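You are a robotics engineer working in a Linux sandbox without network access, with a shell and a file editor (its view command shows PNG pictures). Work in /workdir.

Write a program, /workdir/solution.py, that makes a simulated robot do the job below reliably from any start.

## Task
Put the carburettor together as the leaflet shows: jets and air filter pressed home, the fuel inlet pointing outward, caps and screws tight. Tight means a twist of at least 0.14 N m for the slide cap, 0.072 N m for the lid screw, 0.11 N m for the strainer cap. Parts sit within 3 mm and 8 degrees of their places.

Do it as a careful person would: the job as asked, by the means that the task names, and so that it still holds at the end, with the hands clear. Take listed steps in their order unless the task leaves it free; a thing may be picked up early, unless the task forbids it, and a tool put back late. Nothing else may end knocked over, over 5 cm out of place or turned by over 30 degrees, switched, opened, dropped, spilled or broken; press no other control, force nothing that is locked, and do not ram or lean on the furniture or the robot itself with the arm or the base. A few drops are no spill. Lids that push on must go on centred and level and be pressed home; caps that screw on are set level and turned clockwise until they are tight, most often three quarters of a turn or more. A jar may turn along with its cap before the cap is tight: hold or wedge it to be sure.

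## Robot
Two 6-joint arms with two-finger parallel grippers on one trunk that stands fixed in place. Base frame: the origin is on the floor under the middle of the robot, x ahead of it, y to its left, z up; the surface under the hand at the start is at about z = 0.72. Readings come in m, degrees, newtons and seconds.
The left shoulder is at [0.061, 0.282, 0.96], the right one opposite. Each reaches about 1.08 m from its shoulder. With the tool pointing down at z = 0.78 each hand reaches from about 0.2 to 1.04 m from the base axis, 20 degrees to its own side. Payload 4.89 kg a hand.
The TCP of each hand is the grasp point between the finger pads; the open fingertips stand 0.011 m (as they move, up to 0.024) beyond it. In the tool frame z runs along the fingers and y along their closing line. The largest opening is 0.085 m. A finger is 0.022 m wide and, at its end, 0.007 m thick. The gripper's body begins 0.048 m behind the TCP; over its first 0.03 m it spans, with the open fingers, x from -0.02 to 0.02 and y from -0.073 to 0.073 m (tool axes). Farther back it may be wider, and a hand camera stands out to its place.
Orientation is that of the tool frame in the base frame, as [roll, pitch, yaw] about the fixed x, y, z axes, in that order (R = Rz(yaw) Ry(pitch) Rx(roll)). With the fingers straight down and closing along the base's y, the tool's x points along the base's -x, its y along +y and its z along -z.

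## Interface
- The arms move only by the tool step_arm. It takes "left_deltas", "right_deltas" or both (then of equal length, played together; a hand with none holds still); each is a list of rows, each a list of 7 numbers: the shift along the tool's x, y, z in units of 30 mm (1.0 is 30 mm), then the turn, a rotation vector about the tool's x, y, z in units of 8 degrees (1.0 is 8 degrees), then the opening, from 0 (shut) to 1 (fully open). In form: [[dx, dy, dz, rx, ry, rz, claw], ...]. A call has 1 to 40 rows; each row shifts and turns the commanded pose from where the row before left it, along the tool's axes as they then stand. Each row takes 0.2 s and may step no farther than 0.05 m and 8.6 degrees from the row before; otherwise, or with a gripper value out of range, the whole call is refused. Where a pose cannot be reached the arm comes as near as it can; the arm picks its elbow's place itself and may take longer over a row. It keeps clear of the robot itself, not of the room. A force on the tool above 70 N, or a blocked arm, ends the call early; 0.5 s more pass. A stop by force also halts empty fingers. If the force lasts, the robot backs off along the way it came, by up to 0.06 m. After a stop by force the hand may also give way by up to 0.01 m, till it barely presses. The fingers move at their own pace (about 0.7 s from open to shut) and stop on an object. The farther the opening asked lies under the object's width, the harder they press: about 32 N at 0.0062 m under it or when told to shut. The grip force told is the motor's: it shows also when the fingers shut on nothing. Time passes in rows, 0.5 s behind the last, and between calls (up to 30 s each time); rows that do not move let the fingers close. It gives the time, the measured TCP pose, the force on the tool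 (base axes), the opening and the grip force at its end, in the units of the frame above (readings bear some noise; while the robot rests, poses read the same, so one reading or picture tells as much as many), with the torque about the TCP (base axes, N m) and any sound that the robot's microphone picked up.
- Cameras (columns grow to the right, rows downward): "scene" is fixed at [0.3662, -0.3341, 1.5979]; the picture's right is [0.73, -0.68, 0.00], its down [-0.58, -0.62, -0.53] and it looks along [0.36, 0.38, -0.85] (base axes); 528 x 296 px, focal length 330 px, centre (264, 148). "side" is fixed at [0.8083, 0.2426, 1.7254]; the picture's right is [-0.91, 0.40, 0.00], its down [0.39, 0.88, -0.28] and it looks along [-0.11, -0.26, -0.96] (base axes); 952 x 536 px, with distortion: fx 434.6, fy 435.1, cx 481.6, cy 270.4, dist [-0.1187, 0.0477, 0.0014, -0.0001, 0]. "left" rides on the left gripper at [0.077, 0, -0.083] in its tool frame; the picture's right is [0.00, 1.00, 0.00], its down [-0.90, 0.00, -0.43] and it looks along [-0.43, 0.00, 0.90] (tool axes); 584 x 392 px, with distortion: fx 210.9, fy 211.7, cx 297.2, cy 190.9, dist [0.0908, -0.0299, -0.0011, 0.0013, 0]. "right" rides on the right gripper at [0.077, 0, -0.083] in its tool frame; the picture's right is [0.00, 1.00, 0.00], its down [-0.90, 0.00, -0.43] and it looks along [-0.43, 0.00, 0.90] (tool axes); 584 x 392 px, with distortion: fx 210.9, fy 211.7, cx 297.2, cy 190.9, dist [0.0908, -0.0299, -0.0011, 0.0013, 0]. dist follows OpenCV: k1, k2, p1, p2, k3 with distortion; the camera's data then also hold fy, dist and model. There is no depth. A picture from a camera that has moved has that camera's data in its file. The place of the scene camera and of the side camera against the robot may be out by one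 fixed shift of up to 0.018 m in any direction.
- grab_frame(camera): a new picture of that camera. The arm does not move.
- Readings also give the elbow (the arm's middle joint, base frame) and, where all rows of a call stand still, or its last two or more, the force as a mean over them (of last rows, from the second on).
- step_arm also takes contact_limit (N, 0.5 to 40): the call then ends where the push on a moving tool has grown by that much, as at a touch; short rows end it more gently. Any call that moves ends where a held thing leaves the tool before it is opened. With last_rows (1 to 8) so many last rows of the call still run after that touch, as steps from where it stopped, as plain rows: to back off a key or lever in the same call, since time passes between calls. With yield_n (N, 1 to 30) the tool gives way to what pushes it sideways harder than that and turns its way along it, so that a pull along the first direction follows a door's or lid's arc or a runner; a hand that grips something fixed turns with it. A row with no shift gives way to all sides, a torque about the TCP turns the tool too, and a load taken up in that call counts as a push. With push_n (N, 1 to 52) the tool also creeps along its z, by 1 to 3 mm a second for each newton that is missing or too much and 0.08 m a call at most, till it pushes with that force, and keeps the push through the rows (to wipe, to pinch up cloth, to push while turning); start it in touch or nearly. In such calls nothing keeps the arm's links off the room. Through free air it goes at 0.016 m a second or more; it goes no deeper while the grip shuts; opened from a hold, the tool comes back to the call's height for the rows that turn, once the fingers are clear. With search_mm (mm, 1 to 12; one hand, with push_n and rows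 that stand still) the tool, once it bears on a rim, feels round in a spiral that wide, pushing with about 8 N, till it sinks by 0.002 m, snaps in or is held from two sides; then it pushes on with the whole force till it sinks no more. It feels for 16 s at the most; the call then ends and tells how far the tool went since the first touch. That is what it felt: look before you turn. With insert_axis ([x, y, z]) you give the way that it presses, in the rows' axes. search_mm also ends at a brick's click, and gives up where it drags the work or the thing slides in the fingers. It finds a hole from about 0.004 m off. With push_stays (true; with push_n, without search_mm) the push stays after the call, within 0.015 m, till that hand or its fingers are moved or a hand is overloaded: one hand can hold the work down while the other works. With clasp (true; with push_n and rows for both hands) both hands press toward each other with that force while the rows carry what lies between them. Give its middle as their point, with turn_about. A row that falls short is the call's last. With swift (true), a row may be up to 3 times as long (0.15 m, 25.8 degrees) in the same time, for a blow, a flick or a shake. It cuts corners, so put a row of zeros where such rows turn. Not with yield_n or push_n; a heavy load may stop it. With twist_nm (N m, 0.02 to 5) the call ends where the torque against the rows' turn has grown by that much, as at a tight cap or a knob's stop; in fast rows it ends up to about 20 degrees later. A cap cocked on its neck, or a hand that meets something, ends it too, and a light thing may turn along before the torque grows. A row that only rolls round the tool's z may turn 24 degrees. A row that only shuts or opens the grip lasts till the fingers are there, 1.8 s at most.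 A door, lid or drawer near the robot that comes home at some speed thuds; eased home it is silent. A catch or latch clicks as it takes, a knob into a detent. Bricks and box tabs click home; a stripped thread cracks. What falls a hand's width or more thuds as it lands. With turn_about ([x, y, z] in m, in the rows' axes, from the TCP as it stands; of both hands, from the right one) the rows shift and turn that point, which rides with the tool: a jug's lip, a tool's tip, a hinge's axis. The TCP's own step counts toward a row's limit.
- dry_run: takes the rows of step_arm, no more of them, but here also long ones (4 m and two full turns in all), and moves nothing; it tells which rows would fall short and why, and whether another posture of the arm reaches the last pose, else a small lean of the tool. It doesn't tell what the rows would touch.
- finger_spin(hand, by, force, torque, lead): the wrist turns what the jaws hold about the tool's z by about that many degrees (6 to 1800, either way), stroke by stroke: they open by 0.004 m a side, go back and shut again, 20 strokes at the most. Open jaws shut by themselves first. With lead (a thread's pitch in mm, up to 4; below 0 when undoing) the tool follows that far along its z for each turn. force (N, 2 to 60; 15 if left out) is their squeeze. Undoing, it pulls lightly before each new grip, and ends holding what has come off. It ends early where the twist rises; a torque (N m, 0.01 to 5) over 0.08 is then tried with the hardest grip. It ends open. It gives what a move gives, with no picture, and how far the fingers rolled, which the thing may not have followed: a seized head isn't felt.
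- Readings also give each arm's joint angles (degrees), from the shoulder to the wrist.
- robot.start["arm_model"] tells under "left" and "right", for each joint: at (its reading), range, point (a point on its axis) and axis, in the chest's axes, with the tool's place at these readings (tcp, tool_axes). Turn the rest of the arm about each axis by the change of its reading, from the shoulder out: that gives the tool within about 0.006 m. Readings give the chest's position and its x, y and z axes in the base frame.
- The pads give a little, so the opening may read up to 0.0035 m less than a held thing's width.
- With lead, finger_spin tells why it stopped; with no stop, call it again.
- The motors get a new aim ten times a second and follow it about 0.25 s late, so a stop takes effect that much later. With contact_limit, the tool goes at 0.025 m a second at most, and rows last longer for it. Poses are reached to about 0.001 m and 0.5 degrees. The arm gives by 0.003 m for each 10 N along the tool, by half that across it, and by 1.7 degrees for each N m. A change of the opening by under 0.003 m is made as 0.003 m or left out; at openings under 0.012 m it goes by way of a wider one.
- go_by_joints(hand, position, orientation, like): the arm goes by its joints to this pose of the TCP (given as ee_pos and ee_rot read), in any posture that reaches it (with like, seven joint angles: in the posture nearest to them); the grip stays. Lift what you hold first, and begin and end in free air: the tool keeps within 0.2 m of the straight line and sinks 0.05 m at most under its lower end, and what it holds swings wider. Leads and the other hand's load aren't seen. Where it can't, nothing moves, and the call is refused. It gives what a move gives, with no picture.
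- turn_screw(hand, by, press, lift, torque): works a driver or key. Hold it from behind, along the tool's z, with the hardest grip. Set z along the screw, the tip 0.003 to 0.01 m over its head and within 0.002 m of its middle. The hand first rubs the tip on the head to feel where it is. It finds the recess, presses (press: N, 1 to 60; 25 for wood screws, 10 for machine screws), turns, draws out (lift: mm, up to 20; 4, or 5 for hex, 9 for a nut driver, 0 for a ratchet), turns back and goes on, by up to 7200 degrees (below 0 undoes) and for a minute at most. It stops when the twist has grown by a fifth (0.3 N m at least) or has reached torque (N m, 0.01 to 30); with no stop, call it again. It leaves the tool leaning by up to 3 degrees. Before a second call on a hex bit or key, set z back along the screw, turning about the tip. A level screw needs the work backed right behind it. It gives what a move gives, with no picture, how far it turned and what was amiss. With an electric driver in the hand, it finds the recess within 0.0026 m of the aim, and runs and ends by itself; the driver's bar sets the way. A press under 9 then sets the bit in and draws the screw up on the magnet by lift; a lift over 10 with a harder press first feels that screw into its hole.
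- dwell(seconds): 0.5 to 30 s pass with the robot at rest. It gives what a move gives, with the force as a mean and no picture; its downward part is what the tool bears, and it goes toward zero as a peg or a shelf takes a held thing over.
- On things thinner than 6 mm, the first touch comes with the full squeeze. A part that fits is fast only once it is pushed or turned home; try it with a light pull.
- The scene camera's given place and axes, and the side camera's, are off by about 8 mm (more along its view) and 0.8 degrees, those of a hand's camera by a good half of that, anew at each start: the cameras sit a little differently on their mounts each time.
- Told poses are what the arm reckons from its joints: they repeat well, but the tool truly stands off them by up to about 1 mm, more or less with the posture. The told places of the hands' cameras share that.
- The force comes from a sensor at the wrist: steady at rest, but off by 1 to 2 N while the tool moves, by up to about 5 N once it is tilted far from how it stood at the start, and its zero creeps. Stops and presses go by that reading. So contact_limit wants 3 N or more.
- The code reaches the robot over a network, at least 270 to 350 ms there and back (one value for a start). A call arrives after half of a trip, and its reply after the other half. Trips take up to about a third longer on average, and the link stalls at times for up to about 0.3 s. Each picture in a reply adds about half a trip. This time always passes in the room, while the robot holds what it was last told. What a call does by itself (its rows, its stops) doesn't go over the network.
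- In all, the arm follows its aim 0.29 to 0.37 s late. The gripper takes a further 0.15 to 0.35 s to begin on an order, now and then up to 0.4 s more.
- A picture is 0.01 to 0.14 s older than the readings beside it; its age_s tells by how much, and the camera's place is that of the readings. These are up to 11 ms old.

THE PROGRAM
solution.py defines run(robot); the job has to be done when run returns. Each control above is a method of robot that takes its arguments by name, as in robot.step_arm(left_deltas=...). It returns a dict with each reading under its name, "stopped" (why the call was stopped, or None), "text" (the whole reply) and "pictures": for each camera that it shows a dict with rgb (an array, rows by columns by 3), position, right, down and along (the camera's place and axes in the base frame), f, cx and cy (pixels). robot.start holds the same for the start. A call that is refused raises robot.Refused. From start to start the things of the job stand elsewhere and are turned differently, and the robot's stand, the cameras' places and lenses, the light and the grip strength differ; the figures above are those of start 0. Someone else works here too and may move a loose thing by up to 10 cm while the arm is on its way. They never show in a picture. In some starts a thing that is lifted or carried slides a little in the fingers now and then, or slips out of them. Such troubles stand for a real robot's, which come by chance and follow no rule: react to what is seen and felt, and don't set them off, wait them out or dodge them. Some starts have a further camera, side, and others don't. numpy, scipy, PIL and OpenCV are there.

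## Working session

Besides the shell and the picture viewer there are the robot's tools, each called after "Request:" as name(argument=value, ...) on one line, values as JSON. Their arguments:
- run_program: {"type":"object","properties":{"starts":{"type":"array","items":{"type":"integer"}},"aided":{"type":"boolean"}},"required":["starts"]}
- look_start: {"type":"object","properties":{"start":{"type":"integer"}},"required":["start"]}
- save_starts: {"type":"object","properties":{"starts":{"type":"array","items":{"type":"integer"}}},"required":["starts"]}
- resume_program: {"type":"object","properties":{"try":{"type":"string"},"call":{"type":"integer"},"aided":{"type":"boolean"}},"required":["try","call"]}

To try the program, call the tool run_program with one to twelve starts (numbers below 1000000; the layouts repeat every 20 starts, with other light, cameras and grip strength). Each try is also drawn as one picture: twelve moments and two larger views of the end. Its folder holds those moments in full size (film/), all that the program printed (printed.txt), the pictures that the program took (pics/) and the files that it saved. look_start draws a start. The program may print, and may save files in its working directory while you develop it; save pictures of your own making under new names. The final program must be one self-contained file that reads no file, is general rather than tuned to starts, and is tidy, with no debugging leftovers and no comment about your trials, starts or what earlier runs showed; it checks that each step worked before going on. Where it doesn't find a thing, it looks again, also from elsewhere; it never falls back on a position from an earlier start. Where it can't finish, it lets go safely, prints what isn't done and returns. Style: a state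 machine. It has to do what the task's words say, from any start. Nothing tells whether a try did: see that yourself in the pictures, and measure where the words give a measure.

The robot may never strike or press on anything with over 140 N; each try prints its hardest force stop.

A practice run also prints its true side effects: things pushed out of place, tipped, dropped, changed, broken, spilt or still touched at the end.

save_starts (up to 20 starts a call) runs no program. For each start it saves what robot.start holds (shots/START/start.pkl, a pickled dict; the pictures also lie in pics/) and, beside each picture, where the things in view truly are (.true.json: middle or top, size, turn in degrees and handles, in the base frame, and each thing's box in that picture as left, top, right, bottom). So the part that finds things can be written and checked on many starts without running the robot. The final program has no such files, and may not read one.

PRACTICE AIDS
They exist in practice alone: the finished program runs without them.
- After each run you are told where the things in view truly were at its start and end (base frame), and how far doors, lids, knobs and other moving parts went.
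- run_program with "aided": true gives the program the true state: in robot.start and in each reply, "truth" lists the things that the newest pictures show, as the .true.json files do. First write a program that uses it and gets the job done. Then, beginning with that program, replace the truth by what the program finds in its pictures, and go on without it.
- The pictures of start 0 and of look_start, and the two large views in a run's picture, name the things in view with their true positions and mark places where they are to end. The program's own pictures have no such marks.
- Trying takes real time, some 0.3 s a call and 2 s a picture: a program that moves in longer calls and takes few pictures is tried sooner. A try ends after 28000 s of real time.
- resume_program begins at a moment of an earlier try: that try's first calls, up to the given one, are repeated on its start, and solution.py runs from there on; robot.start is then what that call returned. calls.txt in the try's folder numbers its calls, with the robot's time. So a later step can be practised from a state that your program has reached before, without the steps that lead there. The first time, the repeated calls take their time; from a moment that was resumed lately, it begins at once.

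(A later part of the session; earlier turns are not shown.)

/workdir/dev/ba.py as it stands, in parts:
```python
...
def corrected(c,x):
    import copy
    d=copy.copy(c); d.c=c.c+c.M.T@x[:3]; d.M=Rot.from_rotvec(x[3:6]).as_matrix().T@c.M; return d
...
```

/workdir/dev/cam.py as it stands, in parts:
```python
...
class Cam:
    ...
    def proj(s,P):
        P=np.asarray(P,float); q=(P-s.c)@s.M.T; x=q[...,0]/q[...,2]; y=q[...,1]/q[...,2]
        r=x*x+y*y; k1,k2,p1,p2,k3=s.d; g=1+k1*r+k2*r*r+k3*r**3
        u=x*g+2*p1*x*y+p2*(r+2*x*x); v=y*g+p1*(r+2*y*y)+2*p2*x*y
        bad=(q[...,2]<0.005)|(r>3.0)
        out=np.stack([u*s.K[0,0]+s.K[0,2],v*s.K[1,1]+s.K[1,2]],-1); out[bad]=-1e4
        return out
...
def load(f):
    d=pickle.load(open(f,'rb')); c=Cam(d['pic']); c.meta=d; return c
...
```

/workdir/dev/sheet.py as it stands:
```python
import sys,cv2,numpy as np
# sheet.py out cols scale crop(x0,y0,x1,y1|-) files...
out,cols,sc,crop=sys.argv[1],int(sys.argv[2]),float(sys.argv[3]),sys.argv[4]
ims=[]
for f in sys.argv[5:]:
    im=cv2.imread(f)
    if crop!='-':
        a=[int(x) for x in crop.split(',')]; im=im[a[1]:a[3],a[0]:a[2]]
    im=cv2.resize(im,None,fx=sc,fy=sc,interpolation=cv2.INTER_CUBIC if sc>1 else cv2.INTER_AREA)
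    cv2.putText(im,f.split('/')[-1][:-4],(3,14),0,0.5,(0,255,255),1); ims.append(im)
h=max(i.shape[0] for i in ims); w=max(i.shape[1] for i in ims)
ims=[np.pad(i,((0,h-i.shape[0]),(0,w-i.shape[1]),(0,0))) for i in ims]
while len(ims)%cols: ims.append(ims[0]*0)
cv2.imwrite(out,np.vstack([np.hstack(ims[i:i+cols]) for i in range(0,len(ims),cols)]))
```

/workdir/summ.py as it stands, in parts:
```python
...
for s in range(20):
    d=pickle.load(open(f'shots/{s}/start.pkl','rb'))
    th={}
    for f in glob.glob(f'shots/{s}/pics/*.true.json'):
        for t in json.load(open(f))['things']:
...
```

```bash
cd /workdir; cat > dev/rect.py <<'E'
import sys; sys.path.insert(0,'dev')
from ba import *
def ortho(c,o,ex,ey,hw,hh,res=0.0002):
    xs=np.arange(-hw,hw,res); ys=np.arange(-hh,hh,res)
    P=np.array(o)+xs[None,:,None]*np.array(ex)+ys[:,None,None]*np.array(ey)
    uv=c.proj(P).astype(np.float32)
    return cv2.remap(c.rgb,uv[...,0],uv[...,1],cv2.INTER_CUBIC)[:,:,::-1].copy()
def ringpts(c,r,n=72):
    t=np.arange(n)*2*np.pi/n
    return np.array(c)+r*np.c_[np.cos(t),np.sin(t),0*t],np.c_[np.cos(t),np.sin(t),0*t]
def edge(c,P,N,rng=2.5,sign=0):
    uv=c.proj(P); T=np.cross([0,0,1],N); t=c.proj(P+1e-4*T)-uv; n=np.c_[t[:,1],-t[:,0]]; n/=np.linalg.norm(n,axis=1,keepdims=True)+1e-12
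    n*=np.sign(np.sum(n*(c.proj(P+1e-4*N)-uv),1))[:,None]
    s=np.arange(-rng-.5,rng+.51,0.25); S=(uv[:,None]+n[:,None]*s[None,:,None]).astype(np.float32)
    v=cv2.remap(np.log(c.rgb.astype(np.float32)+10),S[...,0],S[...,1],cv2.INTER_CUBIC)
    g=np.linalg.norm(v[:,4:]-v[:,:-4],axis=2); 
    if sign: g=g*(np.sign((v[:,4:]-v[:,:-4]).sum(2))==sign)
    k=g.argmax(1); ok=(k>0)&(k<g.shape[1]-1)&(g.max(1)>0.12)&(uv[:,1]>3)&(uv[:,0]>3)&(uv[:,0]<580)&(uv[:,1]<300)
    return uv+n*s[2:-2][k][:,None],n,ok
def fitring(cs,c,r,rngs=(4,3,2,1.5,1.5),sign=0):
    x=np.r_[c,r]
    for rng in rngs:
        P,N=ringpts(x[:3],x[3]); E=[edge(cam,P,N,rng,sign) for cam in cs]
        def f(x):
            P,_=ringpts(x[:3],x[3])
            return np.concatenate([np.sum((cam.proj(P)-e)*n,1)[ok] for cam,(e,n,ok) in zip(cs,E)])
        o=least_squares(f,x,loss='cauchy',f_scale=0.5,x_scale=1e-3); x=o.x
    return x,np.median(abs(o.fun)),len(o.fun)
E
cat > tmp/t.py <<'E'
import sys; sys.path.insert(0,'dev')
from rect import *
x=np.load('tmp/xr.npy')
cs=[corrected(load(f'runs/005_start4/body{k}.pkl'),x) for k in range(15)]
rows=[]
for z in (0.802,0.812):
    ims=[ortho(cs[k],[0.69,0.05,z],[0,-1,0],[-1,0,0],0.09,0.075,0.0003).astype(float) for k in (1,2,6,7,9,10,11,12)]
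    im=np.mean(ims,0).astype(np.uint8)
    for i in range(-8,9):
        cv2.line(im,(int(300+i*33.33),0),(int(300+i*33.33),6),(0,255,255)); cv2.line(im,(0,int(250+i*33.33)),(6,int(250+i*33.33)),(0,255,255))
    cv2.drawMarker(im,(300,250),(0,0,255),0,10)
    rows.append(im)
cv2.imwrite('tmp/a.png',np.hstack(rows))
E
python3 tmp/t.py
```

```text
(no output)
```

View /workdir/tmp/a.png

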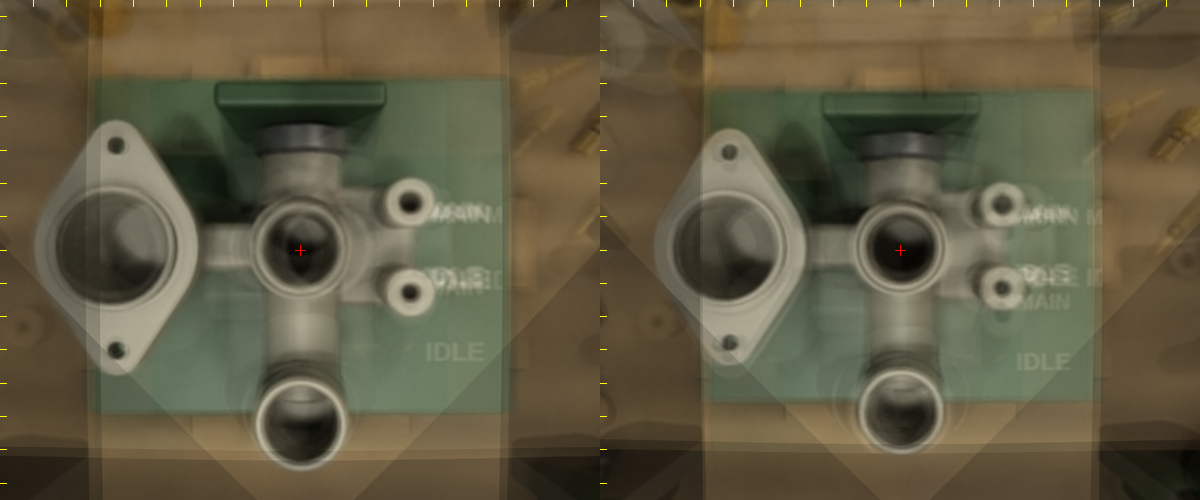

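```bash
cd /workdir; cat > tmp/t.py <<'E'
import sys; sys.path.insert(0,'dev')
from rect import *
x=np.load('tmp/xr.npy')
cs=[corrected(load(f'runs/005_start4/body{k}.pkl'),x) for k in range(15)]
b=np.array([0.69,0.05,0])
for name,c,r,sg in [('hole+',(0.030,0.053,.806),.0027,1),('hole-',(-0.029,0.053,.806),.0027,1),('main',(.0135,-.032,.806),.0033,1),('idle',(-.012,-.032,.806),.003,1),('mainO',(.0135,-.032,.806),.007,-1),('idleO',(-.012,-.032,.806),.007,-1),
  ('tower',(0.0005,0,.818),.0098,1),('tower',(0.0005,0,.817),.012,-1),('int',(-.048,0,.812),.010,1),('intO',(-.048,0,.812),.012,-1),('ch',(0,0.053,.808),.016,1),('chO',(0,0.053,.808),.018,-1)]:
    x,m,n=fitring(cs,b+c,r,sign=sg); print(name,((x-np.r_[b,0])*1e3).round(2),round(m,2),n)
E
python3 tmp/t.py
```

```text
hole+ [ 30.75  54.02 805.22   2.31] 0.25 1064
hole- [-29.28  53.95 805.32   2.38] 0.25 987
main [ 14.36 -32.07 805.2    2.73] 0.49 686
idle [-12.23 -32.01 805.27   1.78] 0.49 655
mainO [ 14.53 -32.79 802.22   7.18] 0.46 640
idleO [-13.18 -34.01 797.37   7.34] 0.26 938
tower [ 8.9000e-01 -5.0000e-02  8.1674e+02  9.7600e+00] 0.25 1027
tower [ 9.9000e-01 -2.0000e-02  8.1734e+02  1.2090e+01] 0.36 891
int [-4.9220e+01 -8.0000e-02  8.0867e+02  1.0700e+01] 0.51 685
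intO [-4.8080e+01 -2.0000e-01  8.1281e+02  1.2670e+01] 0.51 605
ch [  0.83  53.89 808.95  15.9 ] 0.26 1005
chO [7.5000e-01 5.4090e+01 8.0834e+02 1.7820e+01] 0.26 829
```

```bash
cd /workdir
cat > dev/base1.py <<'E'
import numpy as np, cv2, pickle, time, os
from scipy.spatial.transform import Rotation as Rot
np.set_printoptions(precision=4,suppress=True,linewidth=160)
def rot(v): return Rot.from_rotvec(v).as_matrix()
def rx(d): return rot([np.radians(d),0,0])
def ry(d): return rot([0,np.radians(d),0])
def rz(d): return rot([0,0,np.radians(d)])
DOWN=np.diag([-1.,1,-1]); Z=np.array([0,0,1.])
CAM=np.array([0.077,0,-0.083])
def tip(w): return 0.011+np.sqrt(.0575**2-(w/2-.0057)**2)-.044
class Arm:
    def __init__(s,robot,side):
        s.r=robot; s.side=side; s.read(robot.start); s.claw=min(1,s.w/0.085); s.cp=s.p; s.cR=s.R
    def read(s,o):
        s.o=o; k=s.side
        s.p=np.array(o[k+'_ee_pos']); s.R=Rot.from_euler('xyz',o[k+'_ee_rot'],degrees=True).as_matrix()
        s.w=o[k+'_gripper_width']; s.f=np.array(o[k+'_wrist_force']); s.q=o[k+'_joint angles']; s.m=np.array(o[k+'_moment']); s.g=o[k+'_grasp_force']
    def rows(s,p,R,step=0.04,ang=8):
        p0=s.cp; R0=s.cR
        dv=Rot.from_matrix(R0.T@R).as_rotvec()
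        n=int(max(1,np.ceil(np.linalg.norm(p-p0)/step),np.ceil(np.degrees(np.linalg.norm(dv))/ang)))
        out=[];Rc=R0
        for i in range(n):
            out.append([float(x) for x in list(Rc.T@(p-p0)/n/0.03)+list(np.degrees(dv)/n/8)+[s.claw]])
            Rc=Rc@rot(dv/n)
        return out
    def call(s,rows,**kw):
        o=s.r.step_arm(**{s.side+'_deltas':rows},**kw); s.read(o); return o
    def go(s,p,R=None,step=0.04,ang=8,hold=2,**kw):
        R=s.cR if R is None else R; p=np.array(p,float)
        rows=s.rows(p,R,step,ang)+[[0]*6+[s.claw]]*hold
        for i in range(0,len(rows),40):
            o=s.call(rows[i:i+40],**kw)
            if o['stopped']: 
                print('stopped',o['stopped']); s.cp,s.cR=s.p,s.R; return o
        s.cp,s.cR=p,R
        if 'push_n' in kw or 'yield_n' in kw: s.cp,s.cR=s.p,s.R
        return o
    def still(s,n=3,**kw):
        o=s.call([[0]*6+[s.claw]]*n,**kw)
        if kw: s.cp,s.cR=s.p,s.R
        return o
    def grip(s,w,n=1):
        s.claw=float(np.clip(w/0.085,0,1)); return s.still(n)
    def err(s): return (s.p-s.cp)*1e3, np.degrees(Rot.from_matrix(s.R@s.cR.T).as_rotvec())
    def snap(s,name,cam=None,other=None):
        o=s.r.grab_frame(camera=cam or s.side)
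        pic=o['pictures'][cam or s.side]
        pickle.dump(dict(pic=pic,p=s.p,R=s.R,w=s.w,q=s.q,truth=o.get('truth'),other=other and (other.p,other.R,other.w)),open(name+'.pkl','wb'))
        cv2.imwrite(name+'.png',pic['rgb'][:,:,::-1])
        return o
    def view(s,name,target,dist,yaw,tilt,d=(-0.2,0,0.98),other=None):
        Rt=rz(yaw)@ry(tilt)@DOWN
        s.go(np.array(target)-Rt@(np.array(d)*dist+CAM),Rt,hold=3); return s.snap(name,other=other)
def extra(o):
    return [l for l in o['text'].split('\n') if not l.startswith(('left_','right_','chest','clock','left joints','right joints'))]
def truth(o):
    T={}
    for t in o['truth']: T.setdefault(t['name'],[]).append(t)
    return T
E
cat > dev/e1.py <<'E'
def run(robot):
    L=Arm(robot,'left'); R=Arm(robot,'right'); T=truth(robot.start)
    L.go([0.5,0.4,1.05],hold=0); print(L.err())
    for i in range(3): L.still(1); print(L.err())
    R.go([0.5,-0.3,1.0],hold=0); print(R.err())
    for i in range(3): R.still(1); print(R.err())
    for d in (0.0003,0.0003,0.0003,0.001,-0.001):
        R.go(R.cp+[d,0,0]); print('small',R.p,R.err())
    for w in (0.06,0.04,0.02,0.015,0.012,0.008,0.004,0): R.grip(w); print(w,R.w,R.g,R.o['clock'])
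    R.go([0.68,-0.2,0.77]); 
    o=R.go([0.68,-0.2,0.74],step=0.002,contact_limit=3); print(R.p,R.f,extra(o))
    R.still(); print(R.p,R.f)
    for i in range(4):
        R.go(R.cp-[0,0,0.001]); print(R.cp,R.p,R.f)
    o=R.still(5,push_n=30); print(R.p,R.f,extra(o))
    R.still(); print(R.p,R.f)
    R.go(R.cp+[0,0,0.05]); print(R.err())
    R.grip(0.02)
    b=np.array(T['carburettor body'][0]['centre'])
    # gripper seen from the side
    R.go([0.55,-0.05,0.95],rz(90)@DOWN)
    L.view('g0',[0.55,-0.05,1.0],0.2,-90,-65,other=R)
    R.go([0.55,-0.05,0.95],rz(0)@DOWN); L.snap('g1',other=R)
    R.grip(0.085); R.go([0.55,-0.05,0.95],rz(90)@DOWN); L.snap('g2',other=R)
E
cat dev/base1.py dev/e1.py > solution.py
```

```text
(no output)
```

Request:
run_program(starts=[0], aided=true)

```text
start 0: the program ran to its end; ended at 72 s after 40 calls; force stops 0; side effects: none; picture: runs/006_start0/film.png
truly, at the start (base frame, m): throttle slide middle [0.785, -0.166, 0.75], turned -142.0 degrees; slide spring middle [0.857, -0.116, 0.748], turned -158.0 degrees; float middle [0.844, 0.086, 0.749], turned -90.0 degrees; lid gasket middle [0.79, 0.275, 0.745], turned -90.0 degrees; chamber lid middle [0.78, 0.349, 0.748], turned -90.0 degrees; fuel strainer middle [0.646, 0.027, 0.742], turned -49.0 degrees; slide cap middle [0.845, -0.199, 0.743], turned 178.0 degrees; main jet middle [0.817, -0.066, 0.737], turned 27.0 degrees; idle jet middle [0.77, -0.087, 0.736], turned -54.0 degrees; air filter middle [0.718, -0.283, 0.753], turned 73.0 degrees; lid screw middle [0.689, -0.084, 0.735], turned -34.0 degrees; lid screw middle [0.672, 0.249, 0.735], turned 99.0 degrees; strainer cap middle [0.763, 0.407, 0.741], turned -177.0 degrees; cross screwdriver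 middle [0.63, -0.185, 0.747], turned -90.0 degrees; carburettor body middle [0.74, 0.05, 0.775], turned -90.0 degrees; carburettor board middle [0.725, 0.05, 0.739], turned -90.0 degrees
truly, at the end (base frame, m): throttle slide middle [0.785, -0.166, 0.75], turned -142.0 degrees; slide spring middle [0.857, -0.116, 0.748], turned -158.0 degrees; float middle [0.844, 0.086, 0.749], turned -90.0 degrees; lid gasket middle [0.79, 0.275, 0.745], turned -90.0 degrees; chamber lid middle [0.78, 0.349, 0.748], turned -90.0 degrees; fuel strainer middle [0.646, 0.027, 0.742], turned -49.0 degrees; slide cap middle [0.845, -0.199, 0.743], turned 178.0 degrees; main jet middle [0.817, -0.066, 0.737], turned 27.0 degrees; idle jet middle [0.77, -0.087, 0.736], turned -54.0 degrees; air filter middle [0.718, -0.283, 0.753], turned 73.0 degrees; lid screw middle [0.689, -0.084, 0.735], turned -34.0 degrees; lid screw middle [0.672, 0.249, 0.735], turned 99.0 degrees; strainer cap middle [0.763, 0.407, 0.741], turned -177.0 degrees; cross screwdriver middle [0.63, -0.185, 0.747], turned -90.0 degrees; carburettor body middle [0.74, 0.05, 0.775], turned -90.0 degrees; carburettor board middle [0.725, 0.05, 0.739], turned -90.0 degrees
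(array([ 0.2,  0.4, -0.1]), array([-0.1   , -0.1   ,  0.0001]))
(array([0.2, 0.1, 0.1]), array([0., 0., 0.]))
(array([0.2, 0.1, 0.1]), array([0., 0., 0.]))
(array([0.2, 0.1, 0.1]), array([0., 0., 0.]))
(array([ 0. ,  0.1, -0.3]), array([-0.1   , -0.2   , -0.0002]))
(array([-0.2,  0. , -0.1]), array([0., 0., 0.]))
(array([-0.2,  0.1, -0.1]), array([0., 0., 0.]))
(array([-0.2,  0.1, -0.1]), array([0., 0., 0.]))
small [ 0.4998 -0.2999  0.9999] (array([-0.5,  0.1, -0.1]), array([0., 0., 0.]))
small [ 0.4998 -0.3     0.9999] (array([-0.8,  0. , -0.1]), array([0., 0., 0.]))
small [ 0.501  -0.2998  1.    ] (array([0.1, 0.2, 0. ]), array([0., 0., 0.]))
small [ 0.5018 -0.2999  0.9998] (array([-0.1,  0.1, -0.2]), array([-0.1, -0. ,  0. ]))
small [ 0.5012 -0.2999  1.0002] (array([0.3, 0.1, 0.2]), array([0., 0., 0.]))
0.06 0.0605 0.0 20.8
0.04 0.0405 0.0 22.6
0.02 0.0205 0.0 24.2
0.015 0.0151 0.2 25.8
0.012 0.0124 0.0 27.6
0.008 0.0089 0.2 29.0
0.004 0.0043 0.1 30.6
0 0.0 25.3 32.0
stopped stopped in row 10 (right hand): the force on the tool changed by as much as was asked; the commanded pose now lies on the row's line, as far along as the tool got
[ 0.6797 -0.2001  0.7561] [1.  0.6 0.4] ["stopped in row 10 (right hand): the force on the tool changed by as much as was asked; the commanded pose now lies on the row's line, as far along as the tool got"]
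[ 0.6797 -0.2001  0.7561] [0.6 0.7 0.1]
[ 0.6797 -0.2001  0.7551] [ 0.6797 -0.2001  0.7561] [0.7 0.7 2.7]
[ 0.6797 -0.2001  0.7541] [ 0.6797 -0.2001  0.7561] [-0.4  0.4  5.4]
[ 0.6797 -0.2001  0.7531] [ 0.6797 -0.2     0.7561] [-1.1  0.   7.3]
[ 0.6797 -0.2001  0.7521] [ 0.6797 -0.2     0.7561] [-1.7 -0.2  9.7]
[ 0.6798 -0.2     0.756 ] [-7.3 -1.  30.2] []
[ 0.6798 -0.2     0.756 ] [-7.3 -1.4 29.9]
(array([  0.2,  -0.1, -13.3]), array([0.1, 0. , 0. ]))
```

```bash
cd /workdir; cat > tmp/t.py <<'E'
import sys; sys.path.insert(0,'dev')
from rect import *
out=[]
for n,ax in (('g0',1),('g1',0),('g2',1)):
    c=load(f'runs/006_start0/{n}.pkl'); p,R,w=c.meta['other']
    im=ortho(c,p-R[:,2]*0.06,R[:,ax],R[:,2],0.125,0.1,0.0004)
    im=(255*(im/255.)**0.5).astype(np.uint8)
    for i in range(-12,13,2):
        x=int(312.5+i*25); cv2.line(im,(x,0),(x,500),(0,255,255) if i==0 else (0,110,110))
    for i in range(-16,5,2):
        y=int(400+i*25); cv2.line(im,(0,y),(625,y),(0,255,255) if i==0 else (0,110,110))
    out.append(im)
cv2.imwrite('tmp/a.png',np.hstack(out))
E
python3 tmp/t.py
```

```text
(no output)
```

View /workdir/tmp/a.png

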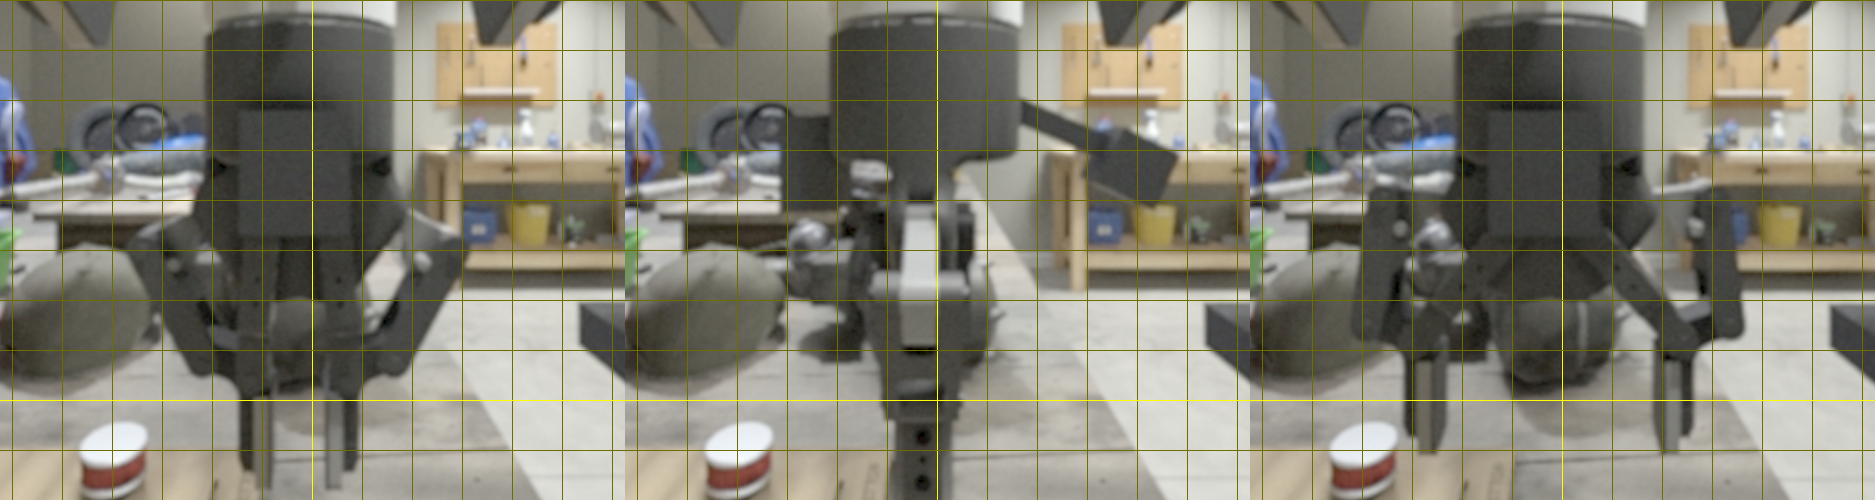

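```bash
cd /workdir
cat > dev/e1.py <<'E'
def run(robot):
    L=Arm(robot,'left'); R=Arm(robot,'right'); T=truth(robot.start)
    home={'left':[0.5,0.35,1.05],'right':[0.5,-0.3,1.05]}
    L.go(home['left']); R.go(home['right'])
    b=np.array(T['carburettor body'][0]['centre']); tgt=b+[0,0,0.03]
    for A,s in ((R,1),(L,-1)):
        for k,(yaw,tilt,dist) in enumerate([(0,0,.2),(0,11,.14),(0,-35,.16),(45,-35,.16),(90,-35,.16),(90,11,.14),(45,11,.14),(-45,11,.14),(-90,11,.14),(-90,-15,.15),(-45,-30,.16),(0,11,.2)]):
            A.view(f'{A.side}{k}',tgt,dist,s*yaw,tilt)
        A.go(home[A.side],DOWN)
    def show(A,B,s,name,zg,w,yaw,i=0):
        c=np.array(T[name][i]['centre']); Rt=rz(yaw)@DOWN
        wd=T[name][i]['size'][0] if name!='chamber lid' else 0.02
        A.grip(w); A.go([c[0],c[1],0.88],Rt); p=np.array([c[0],c[1],zg+tip(wd)]); A.go(p,step=0.02)
        A.grip(0); A.still(); print(name,A.w,A.g,A.f)
        A.go([c[0],c[1],0.9],step=0.02); A.go([0.55,c[1]*0.5,0.95])
        S=np.array([0.55,0,0.93]); n=name.replace(' ','_')
        for j,(el,roll) in enumerate([(90,0),(90,60),(125,0)]):
            Rs=rz(s*60)@ry(-el)@rz(-roll*s)@DOWN@(np.eye(3))
            A.go(S-Rs[:,2]*0.03,Rs)
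            if j==0:
                Rb=rz(-s*120)@DOWN; B.go(S-Rb@(np.array([0.05,0,1])*0.075+CAM)+[0,0,0.06],Rb); B.go(B.cp-[0,0,0.06])
            B.still(); A.read(B.o); B.snap(f'{n}{j}',other=A)
        B.go(B.cp+[0,0,0.06]); B.go(home[B.side])
        A.go([0.55,c[1]*0.5,0.95],Rt); A.go([c[0],c[1],0.9]); A.go(p+[0,0,0.0005],step=0.02); A.grip(w); A.go([c[0],c[1],0.9],step=0.02); A.go(home[A.side],DOWN)
    L.grip(0.085)
    for a in [('air filter',0.765,0.08,0),('slide cap',0.741,0.05,0),('throttle slide',0.76,0.035,90),('slide spring',0.757,0.03,0)]: show(R,L,1,*a)
    R.grip(0.085)
    for a in [('strainer cap',0.745,0.04,90),('chamber lid',0.757,0.035,90),('float',0.75,0.045,0),('fuel strainer',0.748,0.025,0)]: show(L,R,-1,*a)
E
sed -i 's/Rs=rz(s\*60)@ry(-el)@rz(-roll\*s)@DOWN@(np.eye(3))/Rs=rz(s*60)@ry(-el)@rz(-roll*s)@DOWN/; s/Rb=rz(-s\*120)@DOWN/Rb=rz(s*80)@DOWN/' dev/e1.py
cat dev/base1.py dev/e1.py > solution.py
```

```text
(no output)
```

Request:
run_program(starts=[0], aided=true)

```text
start 0: the program ran to its end; ended at 556 s after 262 calls; force stops 13, the hardest at 102 N; side effects: none; picture: runs/007_start0/film.png
truly, at the start (base frame, m): throttle slide middle [0.785, -0.166, 0.75], turned -142.0 degrees; slide spring middle [0.857, -0.116, 0.748], turned -158.0 degrees; float middle [0.844, 0.086, 0.749], turned -90.0 degrees; lid gasket middle [0.79, 0.275, 0.745], turned -90.0 degrees; chamber lid middle [0.78, 0.349, 0.748], turned -90.0 degrees; fuel strainer middle [0.646, 0.027, 0.742], turned -49.0 degrees; slide cap middle [0.845, -0.199, 0.743], turned 178.0 degrees; main jet middle [0.817, -0.066, 0.737], turned 27.0 degrees; idle jet middle [0.77, -0.087, 0.736], turned -54.0 degrees; air filter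 middle [0.718, -0.283, 0.753], turned 73.0 degrees; lid screw middle [0.689, -0.084, 0.735], turned -34.0 degrees; lid screw middle [0.672, 0.249, 0.735], turned 99.0 degrees; strainer cap middle [0.763, 0.407, 0.741], turned -177.0 degrees; cross screwdriver middle [0.63, -0.185, 0.747], turned -90.0 degrees; carburettor body middle [0.74, 0.05, 0.775], turned -90.0 degrees; carburettor board middle [0.725, 0.05, 0.739], turned -90.0 degrees
truly, at the end (base frame, m): throttle slide middle [0.794, -0.153, 0.75], turned -143.0 degrees; slide spring middle [0.866, -0.104, 0.748], turned -159.0 degrees; float middle [0.856, 0.098, 0.749], turned -91.0 degrees; lid gasket middle [0.813, 0.308, 0.741], turned -84.0 degrees; chamber lid middle [0.814, 0.401, 0.748], turned -77.0 degrees; fuel strainer middle [0.657, 0.042, 0.742], turned -49.0 degrees; slide cap middle [0.715, -0.12, 0.744], turned -18.0 degrees; main jet middle [0.824, -0.057, 0.737], turned -120.0 degrees; idle jet middle [0.78, -0.074, 0.736], turned -55.0 degrees; air filter middle [0.761, -0.383, 0.748], turned 1.0 degrees; lid screw middle [0.701, -0.069, 0.735], turned -14.0 degrees; lid screw middle [0.685, 0.264, 0.735], turned 97.0 degrees; strainer cap middle [0.723, 0.393, 0.741], turned 166.0 degrees; carburettor body middle [0.752, 0.063, 0.775], turned -91.0 degrees; carburettor board middle [0.736, 0.064, 0.739], turned -91.0 degrees; leaflet middle [0.989, 0.121, 0.853], turned -94.0 degrees
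 N (the readings are from after the stop); the commanded pose is now the measured one
stopped stopped in row 5 (right hand): the force on the tool passed its limit at 70 N (the readings are from after the stop); the commanded pose is now the measured one
throttle slide 0.0 25.8 [-0.7  0.   3. ]
stopped stopped in row 8 (right hand): the force on the tool passed its limit at 75 N (the readings are from after the stop); the commanded pose is now the measured one
stopped stopped in row 6 (right hand): the force on the tool passed its limit at 102 N (the readings are from after the stop); the commanded pose is now the measured one
slide spring 0.0 21.6 [-1.9  4.8 13.2]
stopped stopped in row 3 (right hand): the held thing left the tool; the commanded pose is now the measured one
stopped stopped in row 6 (right hand): the force on the tool passed its limit at 70 N (the readings are from after the stop); the commanded pose is now the measured one
strainer cap 0.0259 31.9 [0.5 0.4 1.6]
stopped stopped in row 8 (left hand): the force on the tool passed its limit at 73 N (the readings are from after the stop); the commanded pose is now the measured one
stopped stopped in row 6 (left hand): the force on the tool passed its limit at 95 N (the readings are from after the stop); the commanded pose is now the measured one
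chamber lid 0.0 21.8 [1.6 0.6 2.1]
stopped stopped in row 3 (left hand): the held thing left the tool; the commanded pose is now the measured one
stopped stopped in row 9 (left hand): the force on the tool passed its limit at 93 N (the readings are from after the stop); the commanded pose is now the measured one
stopped stopped in row 13 (left hand): the force on the tool passed its limit at 70 N (the readings are from after the stop); the commanded pose is now the measured one
stopped stopped in row 4 (left hand): the force on the tool passed its limit at 70 N (the readings are from after the stop); the commanded pose is now the measured one
float 0.0 22.0 [-6.6  3.   4.4]
stopped stopped in row 5 (left hand): the held thing left the tool; the commanded pose is now the measured one
stopped stopped in row 3 (left hand): the force on the tool passed its limit at 70 N (the readings are from after the stop); the commanded pose is now the measured one
stopped stopped in row 5 (left hand): the force on the tool passed its limit at 70 N (the readings are from after the stop); the commanded pose is now the measured one
fuel strainer 0.0 25.6 [-0.1  0.5  0. ]
```

```bash
cd /workdir; head -8 runs/007_start0/printed.txt | cut -c1-220; python3 dev/sheet.py tmp/a.png 3 1 - runs/007_start0/air_filter{0,1,2}.png runs/007_start0/strainer_cap{0,1,2}.png
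```

```text
air filter 0.0 24.4 [ 0.7 -0.5  0.2]
stopped stopped in row 15 (right hand): the arm was blocked (forearm on something outside); the commanded pose is now the measured one
stopped stopped in row 7 (right hand): the force on the tool passed its limit at 70 N (the readings are from after the stop); the commanded pose is now the measured one
slide cap 0.034 31.2 [-0.6  0.4  0. ]
stopped stopped in row 7 (right hand): the force on the tool passed its limit at 70 N (the readings are from after the stop); the commanded pose is now the measured one
stopped stopped in row 5 (right hand): the force on the tool passed its limit at 70 N (the readings are from after the stop); the commanded pose is now the measured one
throttle slide 0.0 25.8 [-0.7  0.   3. ]
stopped stopped in row 8 (right hand): the force on the tool passed its limit at 75 N (the readings are from after the stop); the commanded pose is now the measured one
```

View /workdir/tmp/a.png

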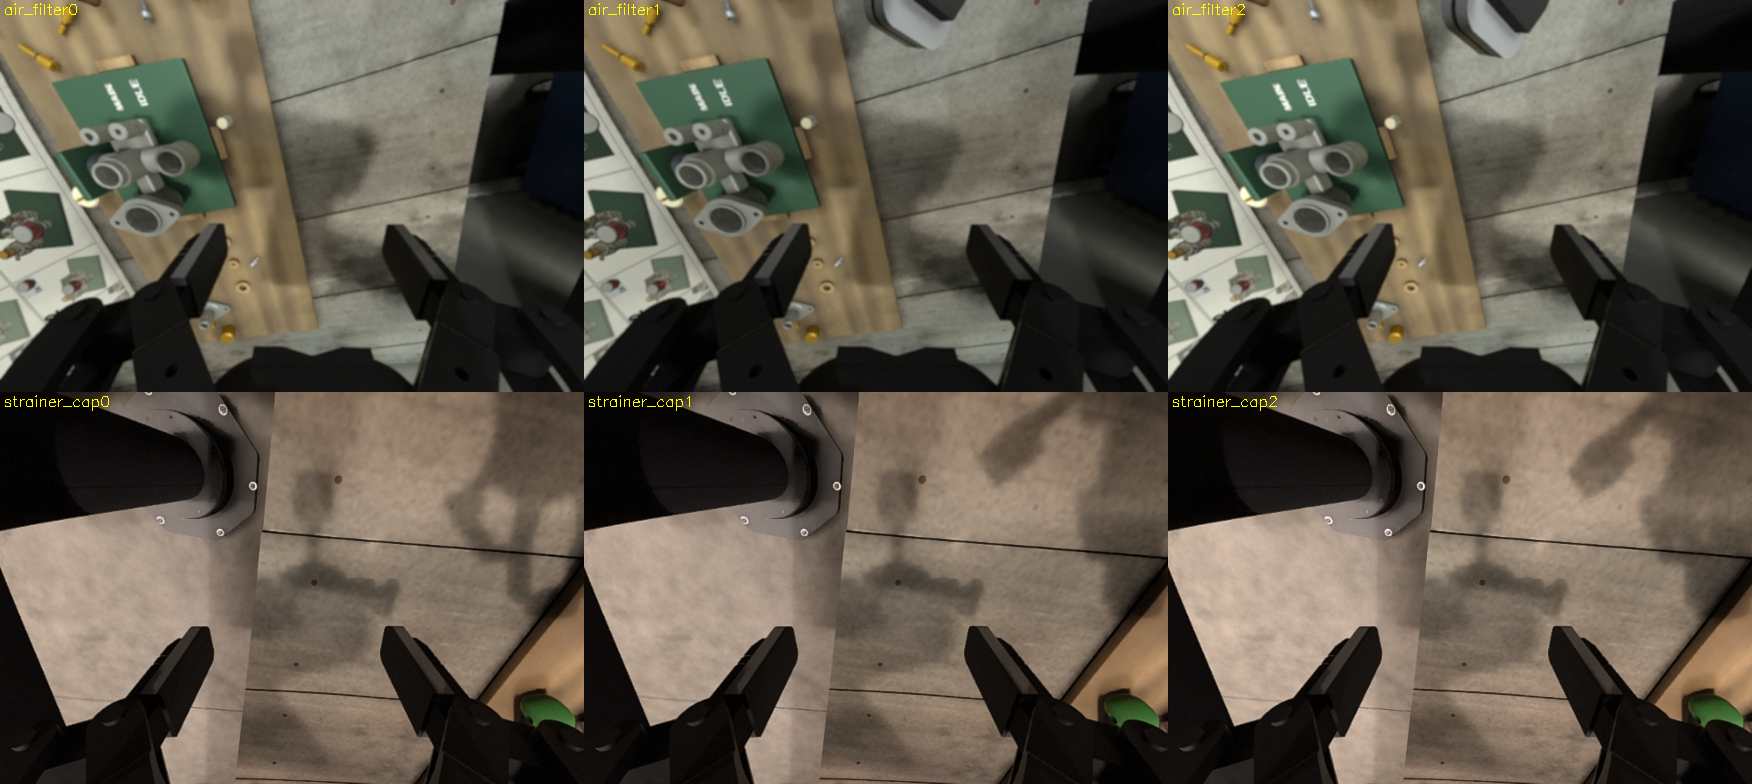

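```bash
cd /workdir; cat > tmp/t.py <<'E'
import sys,json,glob; sys.path.insert(0,'dev')
from rect import *
out=[]
for s in range(20):
    th={}
    for f in glob.glob(f'shots/{s}/pics/*.true.json'):
        for t in json.load(open(f))['things']: th[t['name']]=t
    b=np.array(th['lid gasket']['centre'])-[0.05,0.225,0.745]
    for n in ('leaflet','mudguard','old engine'):
        if n in th: print(s,n,(th[n]['centre']-b).round(3),th[n]['size'],th[n]['yaw'])
    if s in (0,4,5,13):
        d=pickle.load(open(f'shots/{s}/start.pkl','rb'))
        c=Cam(d['pictures']['side'])
        im=ortho(c,b+[0.05,-0.1,0.72],[0,-1,0],[-1,0,0],0.9,0.5,0.002)
        im=(255*(im/255.)**0.6).astype(np.uint8)
        for i in range(-9,9): cv2.putText(im,f'|{-0.1-i/10:.1f}',(450+i*50,250+200),0,0.35,(0,255,255))
        for i in range(-5,5): cv2.putText(im,f'_{0.05-i/10:.2f}',(0,250+i*50),0,0.35,(0,255,255))
        out.append(im)
cv2.imwrite('tmp/a.png',np.vstack([np.hstack(out[:2]),np.hstack(out[2:])]))
E
python3 tmp/t.py
```

```text
5 mudguard [ 0.163 -0.649  0.789] [0.232, 0.242, 0.137] -90.0
7 leaflet [0.241 0.047 0.853] [0.42, 0.193, 0.265] -90.0
9 mudguard [ 0.163 -0.649  0.789] [0.232, 0.242, 0.137] -90.0
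9 old engine [-0.005 -0.756  0.852] [0.566, 0.553, 0.263] -90.0
11 mudguard [ 0.163 -0.649  0.789] [0.232, 0.242, 0.137] -90.0
15 leaflet [0.252 0.049 0.853] [0.42, 0.193, 0.265] -89.0
```

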